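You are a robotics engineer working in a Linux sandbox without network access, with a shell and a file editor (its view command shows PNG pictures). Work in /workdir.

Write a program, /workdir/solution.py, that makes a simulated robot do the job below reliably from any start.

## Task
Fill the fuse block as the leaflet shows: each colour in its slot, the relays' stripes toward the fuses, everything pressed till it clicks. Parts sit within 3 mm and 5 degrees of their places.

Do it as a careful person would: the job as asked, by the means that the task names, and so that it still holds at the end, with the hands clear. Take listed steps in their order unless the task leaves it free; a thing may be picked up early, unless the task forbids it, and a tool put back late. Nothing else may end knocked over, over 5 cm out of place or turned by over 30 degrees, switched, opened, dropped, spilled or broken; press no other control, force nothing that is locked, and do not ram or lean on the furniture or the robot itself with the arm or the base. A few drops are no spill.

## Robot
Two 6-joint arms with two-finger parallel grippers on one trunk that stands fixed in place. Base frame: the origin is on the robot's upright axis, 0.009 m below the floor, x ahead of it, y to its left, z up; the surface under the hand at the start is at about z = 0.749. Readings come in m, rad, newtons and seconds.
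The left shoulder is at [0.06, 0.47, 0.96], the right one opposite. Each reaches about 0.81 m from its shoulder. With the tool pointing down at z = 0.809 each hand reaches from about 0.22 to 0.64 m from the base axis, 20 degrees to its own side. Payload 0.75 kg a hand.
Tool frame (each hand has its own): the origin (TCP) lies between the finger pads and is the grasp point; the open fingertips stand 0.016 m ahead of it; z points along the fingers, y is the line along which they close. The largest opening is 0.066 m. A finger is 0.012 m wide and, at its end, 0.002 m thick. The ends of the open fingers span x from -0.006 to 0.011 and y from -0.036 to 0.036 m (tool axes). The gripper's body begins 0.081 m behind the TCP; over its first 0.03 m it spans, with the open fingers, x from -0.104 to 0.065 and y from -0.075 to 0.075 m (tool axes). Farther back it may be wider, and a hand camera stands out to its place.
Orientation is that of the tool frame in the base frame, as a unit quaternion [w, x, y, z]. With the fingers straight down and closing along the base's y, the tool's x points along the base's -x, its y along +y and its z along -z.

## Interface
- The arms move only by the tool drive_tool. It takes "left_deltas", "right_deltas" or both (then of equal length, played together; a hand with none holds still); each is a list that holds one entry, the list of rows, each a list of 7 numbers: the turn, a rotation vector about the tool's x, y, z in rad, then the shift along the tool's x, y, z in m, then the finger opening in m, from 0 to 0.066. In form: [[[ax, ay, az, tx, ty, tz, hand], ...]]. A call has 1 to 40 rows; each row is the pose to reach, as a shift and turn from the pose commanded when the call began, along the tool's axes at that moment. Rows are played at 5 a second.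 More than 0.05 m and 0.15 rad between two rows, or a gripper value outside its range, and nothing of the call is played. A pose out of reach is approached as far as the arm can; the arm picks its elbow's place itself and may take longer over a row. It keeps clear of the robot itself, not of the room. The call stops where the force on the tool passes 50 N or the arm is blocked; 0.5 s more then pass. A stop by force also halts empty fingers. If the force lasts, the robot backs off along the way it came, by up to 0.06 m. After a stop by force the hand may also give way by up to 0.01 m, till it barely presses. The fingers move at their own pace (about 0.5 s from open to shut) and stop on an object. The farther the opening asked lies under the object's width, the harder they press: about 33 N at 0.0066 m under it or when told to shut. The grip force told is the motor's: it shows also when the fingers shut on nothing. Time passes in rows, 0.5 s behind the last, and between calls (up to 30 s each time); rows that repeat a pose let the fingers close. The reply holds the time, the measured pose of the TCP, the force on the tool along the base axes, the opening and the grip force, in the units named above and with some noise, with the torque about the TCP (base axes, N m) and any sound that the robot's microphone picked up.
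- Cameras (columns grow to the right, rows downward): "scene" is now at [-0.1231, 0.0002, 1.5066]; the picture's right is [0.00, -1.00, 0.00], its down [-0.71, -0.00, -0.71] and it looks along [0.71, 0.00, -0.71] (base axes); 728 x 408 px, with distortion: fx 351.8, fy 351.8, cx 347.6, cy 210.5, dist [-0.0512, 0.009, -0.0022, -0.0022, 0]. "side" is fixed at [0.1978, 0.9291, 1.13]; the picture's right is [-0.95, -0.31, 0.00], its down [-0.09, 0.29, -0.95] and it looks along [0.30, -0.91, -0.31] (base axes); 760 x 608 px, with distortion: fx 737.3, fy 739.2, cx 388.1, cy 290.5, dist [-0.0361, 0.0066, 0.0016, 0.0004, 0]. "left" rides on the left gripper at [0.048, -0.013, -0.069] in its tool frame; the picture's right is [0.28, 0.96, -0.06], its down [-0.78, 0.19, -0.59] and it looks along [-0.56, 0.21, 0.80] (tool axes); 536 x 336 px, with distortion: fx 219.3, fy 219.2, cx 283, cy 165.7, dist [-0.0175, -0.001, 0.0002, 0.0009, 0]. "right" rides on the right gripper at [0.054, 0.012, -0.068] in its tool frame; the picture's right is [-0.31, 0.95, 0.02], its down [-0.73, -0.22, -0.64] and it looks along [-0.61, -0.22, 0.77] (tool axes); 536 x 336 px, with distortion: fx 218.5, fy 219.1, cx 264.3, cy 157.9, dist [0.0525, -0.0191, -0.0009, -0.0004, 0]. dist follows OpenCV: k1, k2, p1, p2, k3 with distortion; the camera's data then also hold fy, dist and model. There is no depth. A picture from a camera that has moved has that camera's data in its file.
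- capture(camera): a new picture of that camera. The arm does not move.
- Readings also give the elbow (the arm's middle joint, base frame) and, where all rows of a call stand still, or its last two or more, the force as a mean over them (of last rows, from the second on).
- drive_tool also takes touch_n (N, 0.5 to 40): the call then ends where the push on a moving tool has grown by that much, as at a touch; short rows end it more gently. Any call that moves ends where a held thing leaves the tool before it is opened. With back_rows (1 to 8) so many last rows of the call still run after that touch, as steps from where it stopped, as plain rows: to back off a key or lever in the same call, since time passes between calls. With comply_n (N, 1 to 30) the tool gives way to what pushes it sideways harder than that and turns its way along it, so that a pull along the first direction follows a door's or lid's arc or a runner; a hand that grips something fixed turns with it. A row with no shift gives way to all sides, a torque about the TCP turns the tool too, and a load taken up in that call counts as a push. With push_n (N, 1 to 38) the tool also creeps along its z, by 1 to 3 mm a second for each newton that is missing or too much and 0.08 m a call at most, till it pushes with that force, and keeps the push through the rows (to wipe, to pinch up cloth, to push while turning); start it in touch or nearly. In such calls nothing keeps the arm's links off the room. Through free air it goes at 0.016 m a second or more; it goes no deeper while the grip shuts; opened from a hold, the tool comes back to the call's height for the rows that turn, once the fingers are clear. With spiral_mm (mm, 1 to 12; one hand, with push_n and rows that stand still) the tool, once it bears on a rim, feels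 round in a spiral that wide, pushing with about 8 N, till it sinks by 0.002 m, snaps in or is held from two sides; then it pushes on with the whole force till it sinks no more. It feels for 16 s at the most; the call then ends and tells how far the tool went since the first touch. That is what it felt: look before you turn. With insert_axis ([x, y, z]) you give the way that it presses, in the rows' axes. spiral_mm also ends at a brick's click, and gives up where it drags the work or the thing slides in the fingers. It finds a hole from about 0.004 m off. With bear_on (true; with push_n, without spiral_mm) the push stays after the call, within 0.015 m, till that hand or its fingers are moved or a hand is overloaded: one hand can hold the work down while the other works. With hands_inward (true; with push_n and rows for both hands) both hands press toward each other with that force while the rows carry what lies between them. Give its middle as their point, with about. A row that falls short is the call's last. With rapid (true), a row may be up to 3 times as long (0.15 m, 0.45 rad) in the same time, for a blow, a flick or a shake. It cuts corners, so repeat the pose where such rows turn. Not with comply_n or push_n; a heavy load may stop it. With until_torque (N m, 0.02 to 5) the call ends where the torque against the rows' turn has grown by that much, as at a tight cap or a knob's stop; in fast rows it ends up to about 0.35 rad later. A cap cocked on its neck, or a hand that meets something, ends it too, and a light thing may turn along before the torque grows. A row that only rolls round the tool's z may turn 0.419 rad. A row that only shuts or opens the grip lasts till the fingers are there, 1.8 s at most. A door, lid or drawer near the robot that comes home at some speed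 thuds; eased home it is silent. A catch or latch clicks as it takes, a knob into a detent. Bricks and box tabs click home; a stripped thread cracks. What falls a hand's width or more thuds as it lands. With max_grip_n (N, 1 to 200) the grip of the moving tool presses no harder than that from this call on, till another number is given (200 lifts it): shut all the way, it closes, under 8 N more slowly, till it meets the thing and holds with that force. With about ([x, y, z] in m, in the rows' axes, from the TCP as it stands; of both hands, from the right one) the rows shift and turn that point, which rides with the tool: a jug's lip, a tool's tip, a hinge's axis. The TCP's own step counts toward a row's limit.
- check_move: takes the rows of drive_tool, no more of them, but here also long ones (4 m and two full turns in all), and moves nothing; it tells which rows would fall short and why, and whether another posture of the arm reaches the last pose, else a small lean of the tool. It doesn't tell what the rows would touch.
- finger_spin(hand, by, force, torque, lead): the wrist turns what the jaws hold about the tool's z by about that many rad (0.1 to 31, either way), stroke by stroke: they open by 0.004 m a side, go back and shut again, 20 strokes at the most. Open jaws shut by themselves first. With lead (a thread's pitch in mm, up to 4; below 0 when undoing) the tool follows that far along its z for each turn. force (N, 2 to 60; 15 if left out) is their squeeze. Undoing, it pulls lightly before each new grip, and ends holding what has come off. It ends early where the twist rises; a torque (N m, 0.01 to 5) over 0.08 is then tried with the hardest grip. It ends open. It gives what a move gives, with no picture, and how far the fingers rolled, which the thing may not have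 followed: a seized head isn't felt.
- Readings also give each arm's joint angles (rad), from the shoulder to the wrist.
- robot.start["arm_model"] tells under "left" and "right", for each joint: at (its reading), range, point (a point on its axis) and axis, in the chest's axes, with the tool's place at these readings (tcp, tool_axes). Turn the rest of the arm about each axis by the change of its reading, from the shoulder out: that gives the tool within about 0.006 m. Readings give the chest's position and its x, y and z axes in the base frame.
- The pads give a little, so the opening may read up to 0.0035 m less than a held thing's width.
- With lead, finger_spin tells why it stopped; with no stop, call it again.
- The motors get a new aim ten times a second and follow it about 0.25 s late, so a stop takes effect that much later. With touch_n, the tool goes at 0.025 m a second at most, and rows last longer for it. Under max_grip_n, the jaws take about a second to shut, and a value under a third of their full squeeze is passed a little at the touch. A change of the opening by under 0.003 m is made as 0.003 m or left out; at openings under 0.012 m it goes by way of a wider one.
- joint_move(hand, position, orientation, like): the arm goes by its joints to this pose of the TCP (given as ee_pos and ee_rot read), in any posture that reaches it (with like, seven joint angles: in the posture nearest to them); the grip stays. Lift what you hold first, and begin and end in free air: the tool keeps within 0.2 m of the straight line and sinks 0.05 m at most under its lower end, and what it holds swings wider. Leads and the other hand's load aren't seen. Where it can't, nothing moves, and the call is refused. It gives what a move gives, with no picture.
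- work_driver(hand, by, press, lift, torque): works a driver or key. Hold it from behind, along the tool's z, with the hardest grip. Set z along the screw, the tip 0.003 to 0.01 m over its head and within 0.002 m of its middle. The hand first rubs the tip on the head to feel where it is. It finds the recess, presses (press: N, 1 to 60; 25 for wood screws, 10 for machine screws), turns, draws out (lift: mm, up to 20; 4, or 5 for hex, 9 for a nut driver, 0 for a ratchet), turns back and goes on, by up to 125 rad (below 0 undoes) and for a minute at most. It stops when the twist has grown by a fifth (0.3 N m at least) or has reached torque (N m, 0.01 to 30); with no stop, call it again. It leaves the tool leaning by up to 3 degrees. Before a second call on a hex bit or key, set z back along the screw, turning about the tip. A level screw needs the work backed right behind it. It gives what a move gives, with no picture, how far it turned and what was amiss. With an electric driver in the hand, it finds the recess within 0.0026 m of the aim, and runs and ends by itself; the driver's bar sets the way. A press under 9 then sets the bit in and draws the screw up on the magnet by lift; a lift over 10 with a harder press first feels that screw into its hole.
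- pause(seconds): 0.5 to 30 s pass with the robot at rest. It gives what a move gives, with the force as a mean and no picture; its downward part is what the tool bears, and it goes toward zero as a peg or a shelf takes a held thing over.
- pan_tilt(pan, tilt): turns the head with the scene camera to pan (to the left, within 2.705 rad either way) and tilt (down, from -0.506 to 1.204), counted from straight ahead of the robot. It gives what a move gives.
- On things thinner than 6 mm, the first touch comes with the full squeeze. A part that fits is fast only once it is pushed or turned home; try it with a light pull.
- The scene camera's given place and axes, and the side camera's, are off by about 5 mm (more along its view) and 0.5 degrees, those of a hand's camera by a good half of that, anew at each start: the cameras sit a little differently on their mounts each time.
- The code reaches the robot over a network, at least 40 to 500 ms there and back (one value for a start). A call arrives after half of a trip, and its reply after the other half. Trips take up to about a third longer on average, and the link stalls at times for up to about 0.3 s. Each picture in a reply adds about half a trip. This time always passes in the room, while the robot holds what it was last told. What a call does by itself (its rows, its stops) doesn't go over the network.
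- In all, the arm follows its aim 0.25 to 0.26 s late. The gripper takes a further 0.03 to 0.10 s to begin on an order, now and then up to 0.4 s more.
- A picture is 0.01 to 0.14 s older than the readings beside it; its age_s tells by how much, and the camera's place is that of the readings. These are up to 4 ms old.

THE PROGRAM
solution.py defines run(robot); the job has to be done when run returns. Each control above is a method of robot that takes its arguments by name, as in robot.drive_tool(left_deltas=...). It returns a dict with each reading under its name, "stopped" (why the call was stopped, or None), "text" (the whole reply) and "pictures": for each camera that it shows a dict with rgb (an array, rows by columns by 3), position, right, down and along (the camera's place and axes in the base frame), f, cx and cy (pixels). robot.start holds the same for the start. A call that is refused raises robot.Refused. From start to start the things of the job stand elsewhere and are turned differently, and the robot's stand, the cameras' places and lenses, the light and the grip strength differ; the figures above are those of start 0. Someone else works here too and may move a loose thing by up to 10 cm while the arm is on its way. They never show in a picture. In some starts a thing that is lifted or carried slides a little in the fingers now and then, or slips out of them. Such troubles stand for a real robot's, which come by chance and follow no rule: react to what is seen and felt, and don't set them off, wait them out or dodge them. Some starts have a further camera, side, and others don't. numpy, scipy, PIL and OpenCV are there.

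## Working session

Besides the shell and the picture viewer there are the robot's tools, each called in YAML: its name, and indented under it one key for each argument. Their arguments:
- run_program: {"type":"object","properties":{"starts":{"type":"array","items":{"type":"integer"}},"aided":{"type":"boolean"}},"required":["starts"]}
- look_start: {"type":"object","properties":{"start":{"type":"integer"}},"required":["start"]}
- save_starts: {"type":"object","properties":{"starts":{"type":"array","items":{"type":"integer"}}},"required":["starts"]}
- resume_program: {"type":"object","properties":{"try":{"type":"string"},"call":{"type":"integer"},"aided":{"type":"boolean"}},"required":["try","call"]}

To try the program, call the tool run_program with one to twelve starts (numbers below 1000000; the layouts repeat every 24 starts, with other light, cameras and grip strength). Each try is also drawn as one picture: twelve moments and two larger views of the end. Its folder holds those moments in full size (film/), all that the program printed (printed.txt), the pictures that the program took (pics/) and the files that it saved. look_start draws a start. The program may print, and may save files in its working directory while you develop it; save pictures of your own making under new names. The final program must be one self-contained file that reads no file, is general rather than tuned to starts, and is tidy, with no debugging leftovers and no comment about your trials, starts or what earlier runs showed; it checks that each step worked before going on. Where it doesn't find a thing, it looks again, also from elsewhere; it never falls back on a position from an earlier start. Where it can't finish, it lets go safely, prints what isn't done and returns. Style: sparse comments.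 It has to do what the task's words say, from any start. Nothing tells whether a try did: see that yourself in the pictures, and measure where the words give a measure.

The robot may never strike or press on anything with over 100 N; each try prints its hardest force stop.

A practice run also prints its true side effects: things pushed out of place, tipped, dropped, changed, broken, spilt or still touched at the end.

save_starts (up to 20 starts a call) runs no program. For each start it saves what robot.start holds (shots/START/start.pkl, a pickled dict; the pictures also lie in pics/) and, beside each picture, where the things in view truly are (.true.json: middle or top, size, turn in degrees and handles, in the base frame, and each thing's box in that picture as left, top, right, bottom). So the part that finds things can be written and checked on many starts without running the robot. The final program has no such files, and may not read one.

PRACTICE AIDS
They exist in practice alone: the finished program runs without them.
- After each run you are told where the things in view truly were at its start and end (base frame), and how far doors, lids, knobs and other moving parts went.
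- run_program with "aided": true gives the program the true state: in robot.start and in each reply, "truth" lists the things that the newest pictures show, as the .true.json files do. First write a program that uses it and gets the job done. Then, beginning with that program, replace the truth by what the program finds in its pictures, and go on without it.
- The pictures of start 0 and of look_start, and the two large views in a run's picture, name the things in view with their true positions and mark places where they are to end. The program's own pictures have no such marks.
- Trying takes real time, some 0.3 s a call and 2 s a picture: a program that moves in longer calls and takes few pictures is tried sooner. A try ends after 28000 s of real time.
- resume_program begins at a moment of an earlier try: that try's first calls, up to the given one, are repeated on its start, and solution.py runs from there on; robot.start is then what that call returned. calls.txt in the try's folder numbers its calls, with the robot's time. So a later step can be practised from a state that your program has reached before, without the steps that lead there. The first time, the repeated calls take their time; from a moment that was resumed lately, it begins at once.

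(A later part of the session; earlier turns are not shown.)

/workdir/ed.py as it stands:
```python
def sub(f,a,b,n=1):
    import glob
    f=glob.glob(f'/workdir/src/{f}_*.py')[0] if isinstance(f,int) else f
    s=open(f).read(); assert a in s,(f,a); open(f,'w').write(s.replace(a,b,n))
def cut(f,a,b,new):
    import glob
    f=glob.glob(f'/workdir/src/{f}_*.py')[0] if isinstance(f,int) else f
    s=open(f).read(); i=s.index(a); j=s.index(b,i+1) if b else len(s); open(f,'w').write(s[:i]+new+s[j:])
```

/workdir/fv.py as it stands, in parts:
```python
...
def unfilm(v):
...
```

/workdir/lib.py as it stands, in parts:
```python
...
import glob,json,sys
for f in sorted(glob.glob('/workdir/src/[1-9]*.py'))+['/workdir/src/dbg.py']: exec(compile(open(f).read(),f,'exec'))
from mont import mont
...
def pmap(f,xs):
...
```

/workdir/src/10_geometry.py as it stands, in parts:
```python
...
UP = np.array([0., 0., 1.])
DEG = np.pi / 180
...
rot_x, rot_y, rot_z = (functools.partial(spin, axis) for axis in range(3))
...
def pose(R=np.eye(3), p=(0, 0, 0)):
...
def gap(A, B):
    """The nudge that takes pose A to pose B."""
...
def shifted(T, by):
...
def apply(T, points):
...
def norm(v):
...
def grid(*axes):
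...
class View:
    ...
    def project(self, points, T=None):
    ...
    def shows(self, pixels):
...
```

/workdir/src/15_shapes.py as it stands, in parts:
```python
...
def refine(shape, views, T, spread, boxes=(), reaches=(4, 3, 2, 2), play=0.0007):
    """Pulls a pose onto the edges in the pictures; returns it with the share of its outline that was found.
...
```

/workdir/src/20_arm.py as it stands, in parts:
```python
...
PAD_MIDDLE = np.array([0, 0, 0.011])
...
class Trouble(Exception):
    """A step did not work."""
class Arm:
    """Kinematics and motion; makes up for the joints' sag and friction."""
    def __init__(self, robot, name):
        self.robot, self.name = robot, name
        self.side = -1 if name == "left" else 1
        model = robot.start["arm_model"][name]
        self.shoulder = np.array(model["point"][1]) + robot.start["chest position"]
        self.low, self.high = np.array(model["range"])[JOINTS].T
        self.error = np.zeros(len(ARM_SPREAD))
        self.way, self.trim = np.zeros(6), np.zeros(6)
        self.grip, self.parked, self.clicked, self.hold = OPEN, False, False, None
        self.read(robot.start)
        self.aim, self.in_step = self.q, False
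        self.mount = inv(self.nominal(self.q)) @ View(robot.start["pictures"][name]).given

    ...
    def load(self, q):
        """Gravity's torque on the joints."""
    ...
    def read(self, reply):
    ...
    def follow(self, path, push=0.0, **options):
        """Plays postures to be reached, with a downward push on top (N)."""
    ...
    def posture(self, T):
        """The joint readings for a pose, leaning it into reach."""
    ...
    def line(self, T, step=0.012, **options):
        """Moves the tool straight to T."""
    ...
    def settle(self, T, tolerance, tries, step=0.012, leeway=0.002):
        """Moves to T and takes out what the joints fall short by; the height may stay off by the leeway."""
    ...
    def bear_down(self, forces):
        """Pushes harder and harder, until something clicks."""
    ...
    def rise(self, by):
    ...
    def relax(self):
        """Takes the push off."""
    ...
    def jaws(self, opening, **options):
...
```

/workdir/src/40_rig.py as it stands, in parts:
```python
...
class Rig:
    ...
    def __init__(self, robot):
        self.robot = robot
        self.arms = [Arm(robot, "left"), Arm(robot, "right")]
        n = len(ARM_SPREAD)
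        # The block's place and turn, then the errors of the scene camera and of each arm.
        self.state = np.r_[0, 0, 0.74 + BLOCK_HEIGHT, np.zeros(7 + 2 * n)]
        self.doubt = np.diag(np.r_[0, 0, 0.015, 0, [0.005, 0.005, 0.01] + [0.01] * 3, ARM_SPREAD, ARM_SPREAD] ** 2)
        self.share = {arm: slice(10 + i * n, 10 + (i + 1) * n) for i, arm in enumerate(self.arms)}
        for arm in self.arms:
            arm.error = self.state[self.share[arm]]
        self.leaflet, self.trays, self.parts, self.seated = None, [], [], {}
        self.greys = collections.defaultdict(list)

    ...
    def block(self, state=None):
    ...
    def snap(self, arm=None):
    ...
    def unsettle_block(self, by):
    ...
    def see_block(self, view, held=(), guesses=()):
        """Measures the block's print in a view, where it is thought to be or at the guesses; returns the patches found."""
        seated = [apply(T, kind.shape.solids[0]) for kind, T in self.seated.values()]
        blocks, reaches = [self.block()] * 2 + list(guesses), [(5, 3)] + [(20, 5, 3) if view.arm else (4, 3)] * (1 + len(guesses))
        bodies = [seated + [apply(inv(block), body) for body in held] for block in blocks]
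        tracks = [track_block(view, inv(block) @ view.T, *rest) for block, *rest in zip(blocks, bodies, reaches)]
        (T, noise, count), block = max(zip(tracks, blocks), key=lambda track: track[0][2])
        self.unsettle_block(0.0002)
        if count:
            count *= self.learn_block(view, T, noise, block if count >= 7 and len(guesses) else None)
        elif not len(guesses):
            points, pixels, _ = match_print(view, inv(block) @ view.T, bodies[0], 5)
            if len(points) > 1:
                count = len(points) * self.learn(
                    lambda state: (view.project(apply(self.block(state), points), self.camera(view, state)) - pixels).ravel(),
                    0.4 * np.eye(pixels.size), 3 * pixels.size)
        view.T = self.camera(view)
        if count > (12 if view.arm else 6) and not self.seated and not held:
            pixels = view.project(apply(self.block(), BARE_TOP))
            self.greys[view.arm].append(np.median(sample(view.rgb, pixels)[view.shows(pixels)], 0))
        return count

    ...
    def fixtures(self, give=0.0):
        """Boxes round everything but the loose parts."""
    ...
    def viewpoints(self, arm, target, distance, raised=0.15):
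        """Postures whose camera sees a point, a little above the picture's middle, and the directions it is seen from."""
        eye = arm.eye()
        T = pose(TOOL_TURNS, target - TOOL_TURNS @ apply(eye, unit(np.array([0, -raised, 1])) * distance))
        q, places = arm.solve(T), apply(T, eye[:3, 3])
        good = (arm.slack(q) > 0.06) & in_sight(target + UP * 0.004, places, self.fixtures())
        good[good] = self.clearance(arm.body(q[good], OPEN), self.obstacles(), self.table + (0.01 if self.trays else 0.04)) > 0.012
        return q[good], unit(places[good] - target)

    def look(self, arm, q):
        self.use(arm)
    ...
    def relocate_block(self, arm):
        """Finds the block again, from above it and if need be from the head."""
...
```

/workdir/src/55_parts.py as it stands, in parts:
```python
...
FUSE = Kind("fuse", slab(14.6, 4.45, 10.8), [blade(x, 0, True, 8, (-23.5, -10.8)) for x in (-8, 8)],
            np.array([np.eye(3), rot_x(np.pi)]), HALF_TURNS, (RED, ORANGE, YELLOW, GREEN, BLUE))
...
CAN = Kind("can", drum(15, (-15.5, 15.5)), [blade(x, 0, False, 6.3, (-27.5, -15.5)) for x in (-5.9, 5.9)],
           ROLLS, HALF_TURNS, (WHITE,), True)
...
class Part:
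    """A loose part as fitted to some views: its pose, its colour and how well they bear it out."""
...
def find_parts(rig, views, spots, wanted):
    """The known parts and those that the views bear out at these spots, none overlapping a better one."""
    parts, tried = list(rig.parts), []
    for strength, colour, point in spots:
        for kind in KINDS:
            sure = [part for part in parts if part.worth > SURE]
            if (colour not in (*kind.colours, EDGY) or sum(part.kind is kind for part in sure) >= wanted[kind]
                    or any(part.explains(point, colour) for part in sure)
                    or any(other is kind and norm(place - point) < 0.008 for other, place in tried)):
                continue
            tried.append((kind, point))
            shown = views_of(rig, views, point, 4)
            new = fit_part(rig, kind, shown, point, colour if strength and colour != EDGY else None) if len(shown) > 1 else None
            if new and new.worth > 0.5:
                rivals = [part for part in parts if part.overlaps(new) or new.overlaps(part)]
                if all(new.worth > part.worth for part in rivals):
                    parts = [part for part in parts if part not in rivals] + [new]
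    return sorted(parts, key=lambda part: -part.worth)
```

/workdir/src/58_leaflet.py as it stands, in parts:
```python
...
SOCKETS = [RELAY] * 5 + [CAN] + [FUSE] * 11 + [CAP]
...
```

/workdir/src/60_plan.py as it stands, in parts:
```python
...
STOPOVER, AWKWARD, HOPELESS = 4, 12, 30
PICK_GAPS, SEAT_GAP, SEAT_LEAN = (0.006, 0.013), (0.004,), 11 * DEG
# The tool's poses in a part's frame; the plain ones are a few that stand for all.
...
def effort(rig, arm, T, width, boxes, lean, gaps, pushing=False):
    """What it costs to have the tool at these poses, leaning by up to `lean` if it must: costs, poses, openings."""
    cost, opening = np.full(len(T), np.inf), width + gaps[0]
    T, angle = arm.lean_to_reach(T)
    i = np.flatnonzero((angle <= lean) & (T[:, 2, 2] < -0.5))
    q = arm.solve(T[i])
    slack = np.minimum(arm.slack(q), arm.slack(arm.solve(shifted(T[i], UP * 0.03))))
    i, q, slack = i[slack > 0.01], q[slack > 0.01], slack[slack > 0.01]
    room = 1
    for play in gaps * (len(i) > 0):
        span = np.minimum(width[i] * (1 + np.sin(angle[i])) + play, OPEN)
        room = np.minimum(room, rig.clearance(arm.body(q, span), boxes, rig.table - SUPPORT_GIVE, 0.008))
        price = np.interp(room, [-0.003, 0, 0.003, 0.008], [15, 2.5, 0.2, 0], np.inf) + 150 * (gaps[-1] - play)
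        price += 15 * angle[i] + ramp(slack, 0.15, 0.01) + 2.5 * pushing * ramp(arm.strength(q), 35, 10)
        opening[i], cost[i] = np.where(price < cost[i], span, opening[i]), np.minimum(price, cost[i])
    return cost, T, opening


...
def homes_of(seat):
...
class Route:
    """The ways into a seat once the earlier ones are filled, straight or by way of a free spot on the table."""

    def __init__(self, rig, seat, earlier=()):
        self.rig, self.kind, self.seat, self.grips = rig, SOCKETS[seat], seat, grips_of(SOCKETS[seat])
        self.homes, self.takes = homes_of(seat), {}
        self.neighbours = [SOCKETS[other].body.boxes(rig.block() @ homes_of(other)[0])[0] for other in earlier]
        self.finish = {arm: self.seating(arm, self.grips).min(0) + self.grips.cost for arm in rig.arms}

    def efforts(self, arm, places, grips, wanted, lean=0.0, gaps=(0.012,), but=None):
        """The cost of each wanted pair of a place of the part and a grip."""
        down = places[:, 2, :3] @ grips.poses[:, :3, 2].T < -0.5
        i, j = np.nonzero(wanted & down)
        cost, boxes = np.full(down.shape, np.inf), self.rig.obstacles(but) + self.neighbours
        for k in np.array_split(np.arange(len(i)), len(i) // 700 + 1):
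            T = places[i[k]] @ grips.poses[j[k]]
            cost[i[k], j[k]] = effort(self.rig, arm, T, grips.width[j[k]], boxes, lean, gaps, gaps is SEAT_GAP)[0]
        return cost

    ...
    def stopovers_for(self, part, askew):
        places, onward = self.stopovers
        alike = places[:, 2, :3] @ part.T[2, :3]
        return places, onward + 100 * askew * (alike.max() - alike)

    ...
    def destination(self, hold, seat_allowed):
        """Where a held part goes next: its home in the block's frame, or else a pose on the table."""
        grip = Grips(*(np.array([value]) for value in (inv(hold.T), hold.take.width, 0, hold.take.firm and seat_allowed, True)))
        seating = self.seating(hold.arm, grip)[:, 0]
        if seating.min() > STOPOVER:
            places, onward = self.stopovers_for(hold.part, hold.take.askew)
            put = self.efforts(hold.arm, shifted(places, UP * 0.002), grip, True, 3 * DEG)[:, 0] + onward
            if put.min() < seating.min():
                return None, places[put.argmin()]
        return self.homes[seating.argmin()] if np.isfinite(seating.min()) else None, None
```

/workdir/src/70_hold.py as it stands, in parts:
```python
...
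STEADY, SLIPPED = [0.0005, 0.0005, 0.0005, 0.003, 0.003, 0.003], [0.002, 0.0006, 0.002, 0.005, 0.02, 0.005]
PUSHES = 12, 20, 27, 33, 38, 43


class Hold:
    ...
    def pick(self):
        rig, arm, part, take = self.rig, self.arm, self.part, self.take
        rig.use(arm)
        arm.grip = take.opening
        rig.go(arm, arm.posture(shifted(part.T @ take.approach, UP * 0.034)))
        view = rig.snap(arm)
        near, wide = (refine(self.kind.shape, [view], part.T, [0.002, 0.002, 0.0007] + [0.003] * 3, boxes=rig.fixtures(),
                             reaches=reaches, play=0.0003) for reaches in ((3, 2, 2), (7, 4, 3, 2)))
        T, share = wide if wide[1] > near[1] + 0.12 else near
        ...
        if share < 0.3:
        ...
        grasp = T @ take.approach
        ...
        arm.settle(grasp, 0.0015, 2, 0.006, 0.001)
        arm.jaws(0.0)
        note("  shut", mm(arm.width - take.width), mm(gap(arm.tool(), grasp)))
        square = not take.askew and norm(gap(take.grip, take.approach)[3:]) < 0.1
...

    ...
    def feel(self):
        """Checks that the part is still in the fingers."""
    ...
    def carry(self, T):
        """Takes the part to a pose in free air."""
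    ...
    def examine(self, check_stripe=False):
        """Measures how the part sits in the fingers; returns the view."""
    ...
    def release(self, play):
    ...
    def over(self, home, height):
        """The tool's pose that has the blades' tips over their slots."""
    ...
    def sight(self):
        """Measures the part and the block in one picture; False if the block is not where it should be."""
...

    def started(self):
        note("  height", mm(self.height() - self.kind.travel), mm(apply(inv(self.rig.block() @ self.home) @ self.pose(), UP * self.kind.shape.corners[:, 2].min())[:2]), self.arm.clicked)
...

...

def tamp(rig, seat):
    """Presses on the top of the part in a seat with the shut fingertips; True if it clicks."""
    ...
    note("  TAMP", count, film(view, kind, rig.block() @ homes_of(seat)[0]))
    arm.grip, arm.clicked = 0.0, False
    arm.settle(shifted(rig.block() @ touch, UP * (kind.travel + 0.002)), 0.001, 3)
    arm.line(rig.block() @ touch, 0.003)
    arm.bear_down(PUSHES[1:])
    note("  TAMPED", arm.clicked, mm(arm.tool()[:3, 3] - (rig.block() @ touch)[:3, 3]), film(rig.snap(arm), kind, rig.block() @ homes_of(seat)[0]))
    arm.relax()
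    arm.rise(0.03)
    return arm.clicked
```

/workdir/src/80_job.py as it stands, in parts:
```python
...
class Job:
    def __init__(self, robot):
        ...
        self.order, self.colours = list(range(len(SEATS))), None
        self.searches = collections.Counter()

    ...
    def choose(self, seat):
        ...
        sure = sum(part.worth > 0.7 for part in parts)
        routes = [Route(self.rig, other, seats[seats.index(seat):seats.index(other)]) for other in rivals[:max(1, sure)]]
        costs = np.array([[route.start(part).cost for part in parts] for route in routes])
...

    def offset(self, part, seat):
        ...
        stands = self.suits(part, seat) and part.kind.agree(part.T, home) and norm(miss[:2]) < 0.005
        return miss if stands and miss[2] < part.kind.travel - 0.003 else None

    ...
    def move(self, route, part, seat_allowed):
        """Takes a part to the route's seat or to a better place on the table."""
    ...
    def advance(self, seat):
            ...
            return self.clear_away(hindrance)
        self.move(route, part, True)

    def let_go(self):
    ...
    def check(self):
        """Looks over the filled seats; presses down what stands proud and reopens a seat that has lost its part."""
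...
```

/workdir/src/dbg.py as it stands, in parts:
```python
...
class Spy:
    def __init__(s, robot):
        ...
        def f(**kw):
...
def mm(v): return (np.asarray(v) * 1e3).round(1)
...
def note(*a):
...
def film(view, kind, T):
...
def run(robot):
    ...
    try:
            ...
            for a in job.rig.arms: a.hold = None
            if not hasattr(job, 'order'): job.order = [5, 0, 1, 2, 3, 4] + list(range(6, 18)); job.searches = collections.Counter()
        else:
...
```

```bash
cd /workdir && for s in 0 3 5 6; do echo == $s; grep -A14 "  TAMP " runs/022_start$s/notes.txt | grep -v "N'\]$" | grep -E "TAMP|press|SILENT|inspect" | cut -c1-200; done
```

```text
== 0
352 612.1   TAMP 8 f64
356 618.3   press 20 851.3 [-4.1, 2.8, 21.9] False
357 619.3   press 27 851.3 [-2.6, 2.6, 25.7] False
358 620.3   press 33 851.2 [6.9, -3.4, 35.0] False
359 621.3   press 38 851.4 [4.6, -1.9, 39.4] False
360 622.3   press 43 851.4 [-3.7, 4.1, 41.1] False
361 622.3   TAMPED False [ 1.   0.  11.1] f65
369 631.9  inspect left 3 black-relay(0.53,0.15,t0,w0.78) -> black-relay(0.54,0.15,t1,w0.77) [4.  0.1 4.5] 0.18 0 f66 f67 f68
369 631.9   SILENT [0.004  0.0001 0.0075]
375 641.1  inspect left 3 black-relay(0.54,0.15,t1,w0.77) -> black-relay(0.54,0.15,t0,w0.83) [ 1.5 -0.3  3.3] 0.28 0 f69 f70 f71
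== 3
454 839.3   TAMP 11 f94
457 845.0   press 20 822.6 [5.5, 5.4, 18.2] True
458 845.0   TAMPED True [ 1.4 -1.3  0.3] f95
467 862.6  inspect left 3 green-fuse(0.56,0.15,t90,w0.91) -> green-fuse(0.56,0.15,t90,w0.89) [-0.4  1.2  0.2] 0.35 129 f96 f97 f98
814 1446.1   TAMP 9 f169
817 1452.3   press 20 824.7 [0.1, 0.8, 22.2] False
818 1453.5   press 27 824.4 [0.6, -0.5, 27.6] False
819 1454.6   press 33 823.8 [0.2, -0.3, 31.4] True
820 1454.6   TAMPED True [ 0.5 -0.7  1.3] f170
== 5
145 294.4   TAMP 21 f15
148 300.1   press 20 829.5 [-3.8, -1.3, 18.4] False
149 301.1   press 27 828.9 [-2.0, -1.5, 25.1] False
150 302.3   press 33 828.6 [11.1, 8.8, 29.8] False
151 303.3   press 38 828.5 [-4.9, -3.2, 35.9] False
152 304.4   press 43 828.4 [-4.4, -2.9, 37.6] False
153 304.4   TAMPED False [2.5 3.6 4.6] f16
164 327.5  inspect left 4 black-relay(0.57,0.00,t0,w0.95) -> black-relay(0.57,-0.00,t9,w0.66) [-1.6 -4.2  0.9] 0.1 0 f17 f18 f19 f20
164 327.5   SILENT [-0.0016 -0.0042  0.0039]
174 349.1  inspect left 5 black-relay(0.57,-0.00,t9,w0.66) -> black-relay(0.57,-0.00,t8,w0.70) [ 0.8 -0.2 -1. ] 0.16 0 f21 f22 f23 f24 f25
230 432.9   TAMP 22 f38
235 441.0   press 20 827.5 [-5.8, -4.0, 19.3] False
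236 442.0   press 27 827.3 [-7.4, -5.0, 27.1] False
237 443.1   press 33 826.9 [2.7, 1.8, 30.5] False
238 444.2   press 38 823.5 [-3.3, -1.3, 34.1] True
239 444.2   TAMPED True [-0.1  1.1 -1.3] f39
247 459.4  inspect right 3 black-relay(0.53,-0.27,t0,w0.85) -> black-relay(0.53,-0.27,t0,w0.85) [-0.7  0.6  1.6] 0.2 0 f40 f41 f42
== 6
696 1451.6   TAMP 7 f148
701 1460.6   press 20 827.6 [-4.2, -2.9, 19.3] True
702 1460.6   TAMPED True [ 3.4 -5.2  0.9] f149
710 1479.1  inspect right 3 yellow-fuse(0.41,0.13,t90,w0.86) -> yellow-fuse(0.41,0.14,t90,w0.85) [ 0.7  1.8 -1.6] 0.33 58 f150 f151 f152
```

```bash
cd /workdir && python3 sm.py 22/0,3,5 | grep -vE "^[0-9]+ s[0-9]+ [a-z-]+ I[lr]3:\([^)]*\)f[0-9]+ T[0-9./]+y? (h-[0-9] )+P[0-9]+@[-0-9.]+ OK$" | cut -c1-250
```

```text
## runs/022_start0 884 1454.0 ==== seat 0 relay black cpu 246 wall 2491 rss 744
82 s5 whi-can Ir3:(0.66,-0.32,t90,w0.91)f0 T5.1/18/100 down
220 s1 whi-relay Il3:(0.47,0.37,t0,w0.79)f33 T0.4/20/20 h1 h-1 h-2 h-2 FAILED f40 h-2 h-2 h-2 h-2 FAILED f43 TROUBLE the part would not go in down
295 s0 bla-relay Ir3:(0.46,-0.38,t90,w0.90)f51 T8.0/41/90z down
316 s0 bla-relay Il3:(0.27,0.00,t90,w0.78)f56 T0.6/52/38 held0.45f60 h-3 P27@8.6 TWIST 2 8.7 TWIST -2 8.7 P38@8.4 h-4 TAMP 8 f64 P43@851.4 TAMPED False [ 1. 0. 11.1] f65 Il3:(0.54,0.15,t1,w0.77)f66 SILENT [0.004 0.0001 0.0075]
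484 s11 gre-fuse Il3:(0.54,0.22,t90,w0.90)f97 T7.3/0/90 down
537 s7 gre-fuse Il3:green-fuse(0.35,0.41,t90,w0.87)>Nonef109 stock stock
641 s16 ora-fuse Il3:(0.69,0.35,t90,w0.82)f133 T10.3/20/90z down
692 s14 yel-fuse Il3:(0.41,0.21,t91,w0.84)f145 T9.3/9/90z down
769 s12 yel-fuse Il3:(0.71,0.28,t90,w0.83)f164 T18.1/47/135/L7 down
788 s12 yel-fuse Il3:(0.27,-0.00,t90,w0.89)f169 T6.8/0/90 down
837 s17 red-cap Ir3:(0.36,-0.10,t0,w0.79)f181 T0.7/44/44 h-3 P27@13.9 TWIST 2 13.9 TWIST -2 13.7 P38@13.5 h-3 FAILED f189 h-4 P20@-1.9 OK
884 s0 bla-relay
## runs/022_start3 822 1457.5 ==== seat 0 relay black cpu 250 wall 2417 rss 744
109 s2 bla-relay Il3:(0.44,0.31,t90,w0.87)f7 T6.5/45/135 down
236 s4 whi-relay Ir3:(0.66,-0.27,t90,w0.92)f40 T7.3/30/60 hov0.01 TROUBLE the part is not where it was seen
244 s4 whi-relay Ir3:white-relay(0.66,-0.27,t90,w0.92)>Nonef44 stock stock
264 s4 whi-relay Ir3:(0.75,-0.26,t90,w0.94)f47 T12.2/52/74z down
307 s8 ora-fuse tight way -11.3 Il3:(0.27,0.27,t90,w0.87)f58 T3.0/30/60 h-4 P20@-2.0 OK
419 s10 red-fuse Ir3:(0.52,-0.30,t0,w0.92)f86 T0.6/10/10y h-3 P27@9.1 TWIST 2 9.0 TWIST -2 9.0 P38@8.8 h-4 TAMP 11 f94 P20@822.6 TAMPED True [ 1.4 -1.3 0.3] f95 OK
460 s11 gre-fuse Il3:(0.56,0.15,t90,w0.89)f96 T9.7/10/90z down
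542 s13 red-fuse Il3:(0.29,-0.02,t90,w0.90)f115 T7.0/0/90 down
617 s12 yel-fuse Il4:(0.68,0.33,t90,w0.91)f134 T12.5/28/75z TROUBLE the grip missed
634 s12 yel-fuse Il3:yellow-fuse(0.68,0.33,t90,w0.91)>Nonef139 stock stock
654 s12 yel-fuse stock
703 s12 yel-fuse Il3:(0.59,0.51,t90,w0.87)f142 T4.6/26/60/L6 down
779 s17 red-cap Ir3:(0.69,-0.36,t0,w0.81)f161 T0.7/44/44 h-5 P38@-3.7 h-19 TAMP 9 f169 P33@823.8 TAMPED True [ 0.5 -0.7 1.3] f170 OK
822 s0 bla-relay
## runs/022_start5 931 1828.8 ==== seat 0 relay black cpu 456 wall 2976 rss 744
110 s3 bla-relay Ir3:(0.46,-0.33,t90,w0.95)f7 T5.8/40/50 h-2 h-3 h-3 P27@8.7 TWIST 2 7.0 TWIST -2 6.7 P38@5.9 h-5 TAMP 21 f15 P43@828.4 TAMPED False [2.5 3.6 4.6] f16 Il4:(0.57,-0.00,t9,w0.66)f17 SILENT [-0.0016 -0.0042 0.0039]
164 s3 bla-relay Il5:(0.57,-0.00,t8,w0.70)f21 T5.9/41/47 b0 h-4 P27@-1.8 OK
195 s4 whi-relay Ir3:(0.40,-0.28,t90,w0.93)f30 T5.7/43/47 h-1 h-4 P27@6.4 TWIST 2 5.2 TWIST -2 4.7 P38@3.6 h-7 TAMP 22 f38 P38@823.5 TAMPED True [-0.1 1.1 -1.3] f39 OK
241 s2 bla-relay Ir3:(0.53,-0.27,t0,w0.85)f40 T6.3/38/38 down
289 s1 whi-relay Ir3:(0.53,-0.21,t1,w0.79)f52 T5.0/40/41 down
308 s1 whi-relay Il3:white-relay(0.39,0.00,t90,w0.79)>Nonef57 stock stock
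329 s1 whi-relay Il3:(0.36,0.08,t90,w0.92)f60 T10.7/43/47 down
378 s0 bla-relay Il5:(0.54,0.04,t0,w0.41)f72 stock
388 s0 bla-relay Ir3:(0.67,-0.31,t90,w0.90)f77 T12.5/38/90z down
407 s0 bla-relay Il3:(0.39,-0.00,t90,w0.95)f82 T5.5/0/90 down
429 s0 bla-relay Il3:(0.27,-0.07,t90,w0.89)f87 T0.9/30/60 down
477 s9 yel-fuse CLEAR black-relay(0.54,-0.00,t0,w0.62) Ir5:(0.55,-0.00,t0,w0.47)f99 stock
488 s9 yel-fuse Il4:(0.63,0.43,t90,w0.74)f104 T2.7/36/54 h-3 h-5 P27@-2.2 OK
520 s10 red-fuse CLEAR white-relay(0.55,-0.05,t0,w0.55) Ir5:white-relay(0.55,-0.05,t0,w0.55)>white-can(0.55,-0.04,t90,w0.39)f112 stock
531 s10 red-fuse Il3:(0.61,0.21,t89,w0.86)f117 T10.6/6/90/L1z down
584 s8 ora-fuse CLEAR white-relay(0.54,0.05,t180,w0.52) Il5:white-relay(0.54,0.05,t180,w0.52)>white-can(0.55,0.05,t90,w0.44)f129 stock
622 s11 gre-fuse Il3:(0.51,0.38,t90,w0.73)f141 T8.8/17/90 down
728 s15 blu-fuse Il3:(0.47,0.40,t90,w0.89)f167 T1.6/46/44 down
777 s14 yel-fuse Il3:(0.49,0.30,t51,w0.90)f179 T1.8/9/60 down
931 s0 bla-relay
```

```bash
cd /workdir && cat > e1.py <<'EOF'
from ed import *
sub(70,'[0.002, 0.002, 0.0007] + [0.003] * 3','[0.0015] * 3 + [0.003] * 3')
sub(70,'PUSHES = 12, 20, 27, 33, 38, 43\n','PUSHES = 12, 20, 27, 33, 38, 43\nENGAGED = 0.0068  # a part that stands higher than this has not found its slots\n')
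sub(70,'        arm.jaws(0.0)\n        note("  shut"','        arm.jaws(0.0, max_grip_n=6 if take.askew else 200)\n        note("  shut"')
cut(70,'    def started(self):','def tamp(','''    def tell(self, home):
        note("  height", mm(self.height() - self.kind.travel), mm(apply(inv(self.rig.block() @ home) @ self.pose(), UP * self.kind.shape.corners[:, 2].min())[:2]), self.arm.clicked)

    def feed(self, home):
        """Lowers the blades into the mouths of their slots, feeling about if need be; False if they stay on top."""
        arm, travel = self.arm, self.kind.travel
        arm.settle(self.over(home, travel + 0.0035), 0.0007, 3)
        arm.settle(self.over(home, travel), 0.0008, 3, 0.002)
        arm.line(self.over(home, travel - 0.006), 0.002)
        self.tell(home)
        for radius, enough in ((0.0015, 0.003), (0.003, 0.002), (0.0045, 0.0012)):
            if arm.clicked or self.height() < travel - enough:
                return True
            a = np.linspace(0, 4 * np.pi, 20)
            circle = np.c_[np.cos(a), np.sin(a), 0 * a] * radius * np.minimum(1, 1.5 * np.sin(a / 4))[:, None]
            arm.follow(arm.posture(shifted(self.over(home, travel - 0.006), circle)), 1)
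            self.tell(home)
        return self.height() < travel - 0.001

    def press(self):
        """Pushes the part home, turning it to and fro while its blades bind."""
        arm = self.arm
        first, step, count, free = (1, 7 * DEG, 3, 0.0035) if self.kind is CAN else (3, 2.5 * DEG, 1, 0.005)
        arm.bear_down(PUSHES[:first])
        tool, axis = arm.tool(), pose(p=self.pose()[:3, 3])
        for angle in grid(range(1, count + 1), (step, -step)).prod(1):
            if arm.clicked or self.height() < free:
                break
            arm.line(axis @ pose(rot_z(angle)) @ inv(axis) @ tool, 0.008, push=PUSHES[first - 1] * 0.7)
            note("  TWIST", round(angle / DEG), mm(self.height()))
        arm.bear_down(PUSHES[first:5 if self.height() < ENGAGED else 3])
        arm.relax()

    def insert(self, home):
        """Puts the part into its socket, so far that it stands by itself, and lets go; True if it clicked."""
        rig, arm, travel = self.rig, self.arm, self.kind.travel
        for aside in (0, 0, 0.0012, -0.0012):
            self.carry(shifted(rig.block() @ home, UP * (travel + 0.036)))
            if not self.sight():
                rig.relocate_block(arm)
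                self.carry(shifted(rig.block() @ home, UP * (travel + 0.036)))
            arm.line(self.over(home, travel + 0.009))
            self.feel()
            self.sight()
            arm.clicked = False
            if self.feed(shifted(home, [0, aside, 0])):
                self.press()
                if not arm.clicked:
                    self.feel()
                    self.examine()
                    self.tell(home)
                if arm.clicked or self.height() < ENGAGED and self.pose()[2, 2] > np.cos(12 * DEG):
                    self.release(SEAT_GAP[0])
                    return arm.clicked
            note("  FAILED", film(rig.snap(arm), self.kind, self.pose()))
            arm.rise(0.03)
            rig.unsettle_block(0.003)
        raise Trouble("the part would not go in")


''')
cut(70,'    arm.grip, arm.clicked = 0.0, False\n',None,'''    arm.grip, arm.clicked = 0.0, False
    for height in (kind.travel + 0.002, ENGAGED + 0.001):
        arm.settle(shifted(rig.block() @ touch, UP * height), 0.001, 3)
    arm.line(rig.block() @ touch, 0.003)
    for force in PUSHES[1:4 if kind is FUSE else None]:
        miss = apply(inv(rig.block()) @ arm.tool(), PAD_MIDDLE) - apply(touch, PAD_MIDDLE)
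        note("    tips", mm(miss))
        if arm.reply["stopped"] or (abs(miss) > [*0.6 * kind.half[:2], ENGAGED]).any():
            break
        arm.bear_down([force])
    note("  TAMPED", arm.clicked, mm(arm.tool()[:3, 3] - (rig.block() @ touch)[:3, 3]), film(rig.snap(arm), kind, rig.block() @ homes_of(seat)[0]))
    arm.relax()
    arm.rise(0.03)
    return arm.clicked
''')
sub(80,'miss[2] < part.kind.travel - 0.003','miss[2] < ENGAGED')
sub(40,'block if count >= 7 and len(guesses) else None','block if count >= 7 and (len(guesses) or held) else None')
# both arms after a stop
sub(20,'''                self.aim, self.in_step = self.q, False
                break''','''                for arm in (self, self.partner):
                    arm.aim, arm.in_step = arm.q, False
                break''')
sub(40,'''Arm(robot, "right")]
''','''Arm(robot, "right")]
        self.arms[1].partner, self.arms[0].partner = self.arms
''')
# stretched postures
sub(40,'''self.table + (0.01 if self.trays else 0.04)) > 0.012
''','''self.table + (0.01 if self.trays else 0.04)) > 0.012
        bent = good & ((q[:, 1] < 1) | (q[:, 2] > 0.7))
        good = bent if bent.sum() >= 20 else good
''')
# stopover loop
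sub(60,'(T[:, 2, 2] < -0.5))','(T[:, 2, 2] < -np.cos(MOST_TILT)))')
sub(60,'.T < -0.5\n','.T < -np.cos(MOST_TILT)\n')
sub(60,'PICK_GAPS, SEAT_GAP, SEAT_LEAN = (0.006, 0.013), (0.004,), 11 * DEG','PICK_GAPS, SEAT_GAP = (0.006, 0.013), (0.004,)\nSEAT_LEAN, MOST_TILT = 11 * DEG, 63 * DEG')
sub(60,'def __init__(self, rig, seat, earlier=()):','def __init__(self, rig, seat, earlier=(), haste=0):')
sub(60,'self.homes, self.takes = homes_of(seat), {}','self.homes, self.haste, self.takes = homes_of(seat), haste, {}')
sub(60,'return places, onward + 100','return places, onward + self.haste + 100')
sub(60,'''        seating = self.seating(hold.arm, grip)[:, 0]
''','''        seating = self.seating(hold.arm, grip)[:, 0]
        if norm(gap(hold.take.grip, grip.poses[0]) / np.repeat([0.003, 0.07], 3)) < 1:
            seating = np.minimum(seating, self.seating(hold.arm, grip._replace(poses=hold.take.grip[None]))[:, 0] + 1)
''')
sub(80,'self.searches = collections.Counter()','self.searches, self.moves = collections.Counter(), collections.Counter()')
sub(80,'routes = [Route(self.rig, other, seats[seats.index(seat):seats.index(other)]) for other in rivals[:max(1, sure)]]',
 'routes = [Route(self.rig, other, seats[seats.index(seat):seats.index(other)], self.moves[other])\n                  for other in rivals[:max(1, sure)]]')
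sub(80,'        self.move(route, part, True)\n','        self.moves[seat] += 1\n        self.move(route, part, True)\n')
sub(55,'if new and new.worth > 0.5:','if new and new.worth > (0.68 if new.T[2, 3] > rig.state[2] else 0.5):')
sub('/workdir/src/dbg.py',"            if not hasattr(job, 'order')","            job.rig.arms[1].partner, job.rig.arms[0].partner = job.rig.arms; job.moves = getattr(job, 'moves', collections.Counter())\n            if not hasattr(job, 'order')")
EOF
python3 e1.py && grep -h final runs/022_start*/notes.txt; python3 fv.py -f -b 22/0:192-197 22/5:213-218 2>&1 | tail -3
```

```text
898 1475.1 final f192 f193 f194 f195 f196 f197
1002 1755.8 final f224 f225 f226 f227 f228 f229
836 1480.3 final f171 f172 f173 f174 f175 f176
670 1068.6 final f154 f155 f156 f157 f158 f159
945 1851.5 final f219 f220 f221 f222 f223 f224
```

```bash
cd /workdir && python3 fv.py -f -b 22/0:192-197 22/1:224-229
```

```text
(no output)
```

View /workdir/v/a.png

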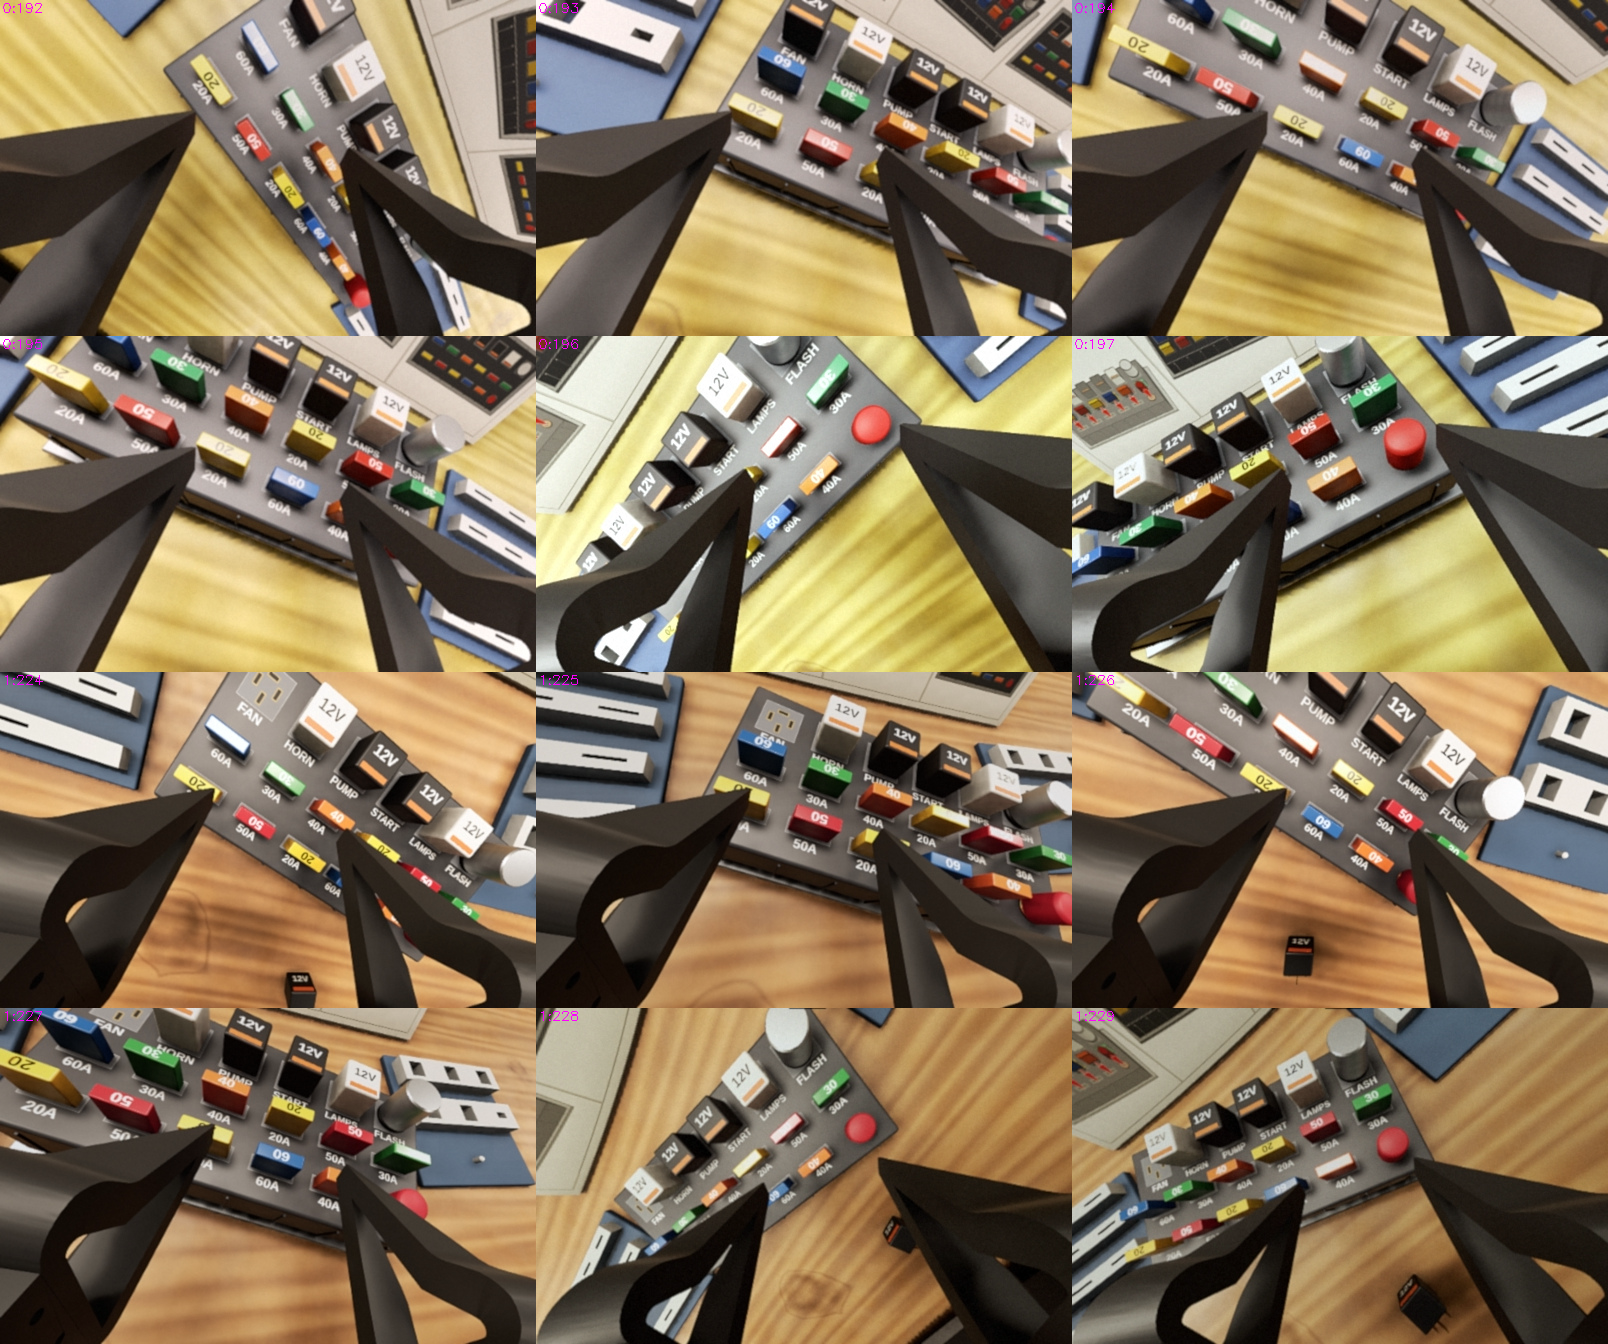

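```bash
cd /workdir && cat > t46.py <<'EOF'
exec(open('fv.py').read().split("if __name__")[0])
def one(s):
    C=load(f'runs/022_start{s}/check.pkl'); job=check(22,s,max(C)); rig=job.rig
    F=load(f'runs/022_start{s}/film.pkl'); views=[unfilm(f[0]) for f in F[-6:]]
    out=[]
    for seat in range(18):
        kind=SOCKETS[seat]; home=rig.block()@homes_of(seat)[0]
        was=rig.seated.pop(seat,None); boxes=rig.fixtures()
        pts=apply(home,kind.core)
        shown=[v for v in views if np.mean(v.shows(v.project(pts)))>.6]
        fits=[refine(kind.body,shown,shifted(home,UP*h),[0.001,0.001,0.003]+[0.004]*3,boxes=boxes,reaches=(3,2,2),play=0.0003) for h in (0,0.004,0.008)]
        T,share=max(fits,key=lambda f:f[1])
        p=Part(kind,T,share,shown,boxes)
        out.append(f'{s} {seat} {kind.name} n{len(shown)} {np.round([f[1] for f in fits],2)} {mm(T[:3,3]-home[:3,3])} col {p.colour==job.colours[seat]} {p.plain} w{p.worth:.2f} st{p.stripe:.1f}')
        if was: rig.seated[seat]=was
    return '\n'.join(out)
for o in pmap(one,[0,1,3,4,5]): print(o)
EOF
python3 t46.py
```

```text
0 0 relay n3 [0.69 0.55 0.43] [ 1.  -0.1  0.6] col True True w0.75 st0.4
0 1 relay n3 [0.74 0.52 0.31] [ 0.9 -0.3  0.6] col False True w0.82 st0.5
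0 2 relay n6 [0.79 0.69 0.35] [ 0.3 -0.2  1.3] col True True w0.86 st0.4
0 3 relay n5 [0.82 0.44 0.32] [ 0.4 -0.1  0.9] col True True w0.90 st0.5
0 4 relay n5 [0.85 0.5  0.31] [0.1 0.  0.8] col True True w0.89 st0.3
0 5 can n4 [0.77 0.55 0.45] [ 0.4 -0.4  0.3] col True True w0.87 st0.0
0 6 fuse n3 [0.58 0.65 0.38] [0.6 0.  1.9] col True True w0.65 st0.0
0 7 fuse n4 [0.71 0.71 0.4 ] [0.9 0.5 0.8] col True False w0.71 st0.0
0 8 fuse n5 [0.84 0.68 0.43] [ 0.9 -0.1  0.4] col True True w0.84 st0.0
0 9 fuse n4 [0.88 0.75 0.43] [ 0.8 -0.1  0.5] col True True w0.88 st0.0
0 10 fuse n5 [0.86 0.75 0.53] [ 0.5 -0.3  0.3] col True True w0.86 st0.0
0 11 fuse n5 [0.82 0.61 0.39] [ 0.3 -0.1  0.3] col True False w0.82 st0.0
0 12 fuse n4 [0.87 0.71 0.43] [1.2 1.  0.5] col True False w0.87 st0.0
0 13 fuse n4 [0.82 0.84 0.63] [1.  0.5 0.9] col True True w0.84 st0.0
0 14 fuse n3 [0.87 0.87 0.73] [ 0.9 -0.   0.4] col True True w0.87 st0.0
0 15 fuse n4 [0.85 0.84 0.61] [0.7 0.2 0.7] col True True w0.85 st0.0
0 16 fuse n3 [0.89 0.84 0.64] [ 0.4 -0.   0.3] col True True w0.89 st0.0
0 17 cap n2 [0.88 0.58 0.36] [-1.8  0.3  1.2] col True True w0.88 st0.0
1 0 relay n4 [0.4  0.22 0.18] [-0.4 -1.1 -0.5] col False True w0.27 st-0.9
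1 1 relay n5 [0.67 0.46 0.34] [0.2 0.3 0.9] col False True w0.80 st0.9
1 2 relay n5 [0.84 0.63 0.29] [ 0.2 -0.6  0.8] col True True w0.97 st0.9
1 3 relay n6 [0.85 0.57 0.3 ] [-0.1 -0.3  0.7] col True True w0.98 st0.9
1 4 relay n6 [0.75 0.43 0.33] [-0.1 -0.   0.3] col True True w0.88 st0.9
1 5 can n6 [0.75 0.54 0.37] [-0.  -0.2  0.4] col True True w0.85 st0.0
1 6 fuse n4 [0.84 0.58 0.43] [0.2 0.2 0.6] col True True w0.84 st0.0
1 7 fuse n5 [0.86 0.53 0.36] [0.3 0.2 0.2] col True True w0.86 st0.0
1 8 fuse n6 [0.85 0.52 0.44] [0.4 0.1 0. ] col True True w0.85 st0.0
1 9 fuse n5 [0.83 0.55 0.35] [0.5 0.1 0. ] col True True w0.83 st0.0
1 10 fuse n5 [0.85 0.55 0.42] [ 0.3 -0.1 -0.1] col True True w0.85 st0.0
1 11 fuse n4 [0.85 0.73 0.45] [ 0.5 -0.9 -0.4] col True True w0.85 st0.0
1 12 fuse n4 [0.88 0.8  0.56] [0.4 0.4 0.3] col True True w0.88 st0.0
1 13 fuse n5 [0.9  0.75 0.54] [0.4 0.3 0.2] col True True w0.90 st0.0
1 14 fuse n2 [0.86 0.86 0.72] [0.2 0.5 1.3] col True True w0.86 st0.0
1 15 fuse n3 [0.86 0.85 0.52] [0.6 0.3 0.2] col True True w0.86 st0.0
1 16 fuse n4 [0.87 0.73 0.58] [0.2 0.3 0.2] col True True w0.87 st0.0
1 17 cap n3 [0.9  0.73 0.58] [-1.5 -0.  -0.3] col True True w0.90 st0.0
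3 0 relay n5 [0.88 0.5  0.36] [0.8 0.4 0.1] col True True w1.02 st0.9
3 1 relay n6 [0.78 0.52 0.32] [0.1 0.2 1. ] col False True w0.92 st0.9
3 2 relay n6 [0.86 0.63 0.31] [0.3 0.1 0.6] col True True w1.00 st0.9
3 3 relay n6 [0.85 0.54 0.28] [0.4 0.2 0.3] col True True w0.99 st0.9
3 4 relay n6 [0.81 0.52 0.32] [0.3 0.1 0.1] col False True w0.91 st0.7
3 5 can n4 [0.82 0.65 0.51] [ 0.4 -0.   0.2] col True True w0.92 st0.0
3 6 fuse n6 [0.84 0.66 0.5 ] [0.5 0.5 0.7] col True True w0.84 st0.0
3 7 fuse n6 [0.9  0.67 0.41] [0.5 0.5 0.4] col True True w0.90 st0.0
3 8 fuse n6 [0.88 0.6  0.44] [0.6 0.5 0.2] col True True w0.88 st0.0
3 9 fuse n5 [0.91 0.62 0.4 ] [ 0.6 -0.1  0.1] col True False w0.91 st0.0
3 10 fuse n5 [0.87 0.53 0.45] [ 0.5  0.1 -0.1] col True True w0.87 st0.0
3 11 fuse n5 [0.87 0.6  0.38] [ 0.5 -0.4 -0.3] col True False w0.87 st0.0
3 12 fuse n6 [0.91 0.84 0.58] [0.8 0.8 0.9] col True True w0.91 st0.0
3 13 fuse n4 [0.85 0.83 0.5 ] [0.5 0.7 0.6] col True True w0.85 st0.0
3 14 fuse n5 [0.9  0.81 0.63] [0.5 0.7 0.3] col True True w0.90 st0.0
3 15 fuse n2 [0.82 0.62 0.55] [ 0.5  0.  -0.6] col True True w0.82 st0.0
3 16 fuse n4 [0.88 0.82 0.5 ] [ 0.4 -0.1 -0.4] col True True w0.88 st0.0
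3 17 cap n4 [0.89 0.46 0.32] [-1.7  0.4  0.7] col True True w0.89 st0.0
4 0 relay n6 [0.8  0.5  0.39] [ 0.1 -0.9  1. ] col True True w0.93 st0.9
4 1 relay n6 [0.61 0.75 0.37] [ 0.7 -0.8  2.3] col True True w0.89 st0.9
4 2 relay n5 [0.78 0.53 0.31] [ 0.4 -0.8  0.7] col True True w0.91 st0.9
4 3 relay n4 [0.81 0.55 0.32] [ 0.5 -0.6  0.6] col True True w0.94 st0.9
4 4 relay n4 [0.79 0.61 0.32] [ 0.3 -0.9  0.6] col True True w0.91 st0.8
4 5 can n3 [0.83 0.62 0.62] [ 0.1 -0.6  0.5] col True True w0.93 st0.0
4 6 fuse n6 [0.75 0.57 0.42] [ 1.  -0.6  0.2] col True True w0.75 st0.0
4 7 fuse n6 [0.73 0.58 0.42] [ 0.8 -0.2  0.6] col True True w0.73 st0.0
4 8 fuse n5 [0.84 0.54 0.42] [ 0.9 -0.3  0.5] col True True w0.84 st0.0
4 9 fuse n5 [0.89 0.57 0.46] [ 0.9 -0.2  0.2] col True True w0.89 st0.0
4 10 fuse n4 [0.87 0.62 0.52] [ 0.5 -0.3  0.5] col True True w0.87 st0.0
4 11 fuse n4 [0.75 0.56 0.47] [ 0.2 -0.8  0. ] col True True w0.75 st0.0
4 12 fuse n5 [0.77 0.76 0.44] [ 1.  -0.1 -0.1] col True True w0.77 st0.0
4 13 fuse n4 [0.85 0.66 0.38] [ 0.9 -0.2  0.5] col True True w0.85 st0.0
4 14 fuse n4 [0.86 0.84 0.38] [ 0.6 -0.1  0.9] col True True w0.86 st0.0
4 15 fuse n4 [0.87 0.76 0.41] [ 0.8 -0.5  0.1] col True True w0.87 st0.0
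4 16 fuse n4 [0.92 0.89 0.44] [ 0.4 -0.5  0.3] col True True w0.92 st0.0
4 17 cap n4 [0.87 0.47 0.3 ] [-1.7  0.2  0.8] col True True w0.87 st0.0
5 0 relay n2 [0.8  0.54 0.44] [0.1 0.2 0.4] col True True w0.73 st-0.5
5 1 relay n4 [0.77 0.63 0.34] [0.4 0.2 0.5] col True True w0.68 st-0.7
5 2 relay n5 [0.83 0.62 0.36] [0.  0.1 0.9] col True True w0.74 st-0.5
5 3 relay n5 [0.87 0.81 0.33] [0.1 0.1 1. ] col True True w0.80 st-0.5
5 4 relay n5 [0.81 0.67 0.37] [0.2 0.1 0.9] col True True w0.72 st-0.6
5 5 can n5 [0.83 0.57 0.5 ] [0.1 0.1 1. ] col True True w0.93 st0.0
5 6 fuse n4 [0.79 0.64 0.53] [0.2 0.2 0.4] col True True w0.79 st0.0
5 7 fuse n4 [0.8  0.56 0.56] [0.2 0.4 0.5] col True False w0.80 st0.0
5 8 fuse n3 [0.85 0.64 0.51] [0.3 0.3 0.3] col True False w0.85 st0.0
5 9 fuse n4 [0.93 0.64 0.61] [0.6 0.7 0.2] col True False w0.93 st0.0
5 10 fuse n3 [0.84 0.69 0.61] [ 0.6 -0.1  0.9] col True True w0.84 st0.0
5 11 fuse n2 [0.81 0.63 0.51] [ 0.2 -0.2  0.5] col True False w0.81 st0.0
5 12 fuse n4 [0.9  0.61 0.51] [0.3 0.8 0.1] col True False w0.90 st0.0
5 13 fuse n3 [0.88 0.64 0.53] [ 0.1  0.2 -0.1] col True True w0.88 st0.0
5 14 fuse n4 [0.92 0.73 0.66] [0.3 0.5 0.1] col True True w0.92 st0.0
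5 15 fuse n3 [0.86 0.79 0.45] [ 0.5  0.5 -0. ] col True True w0.86 st0.0
5 16 fuse n2 [0.86 0.85 0.46] [0.1 0.4 0.5] col True False w0.86 st0.0
5 17 cap n2 [0.91 0.61 0.56] [-1.6 -0.3  0.6] col True True w0.91 st0.0
```

```bash
cd /workdir && python3 fv.py -f -b 22/5:219-224
```

```text
(no output)
```

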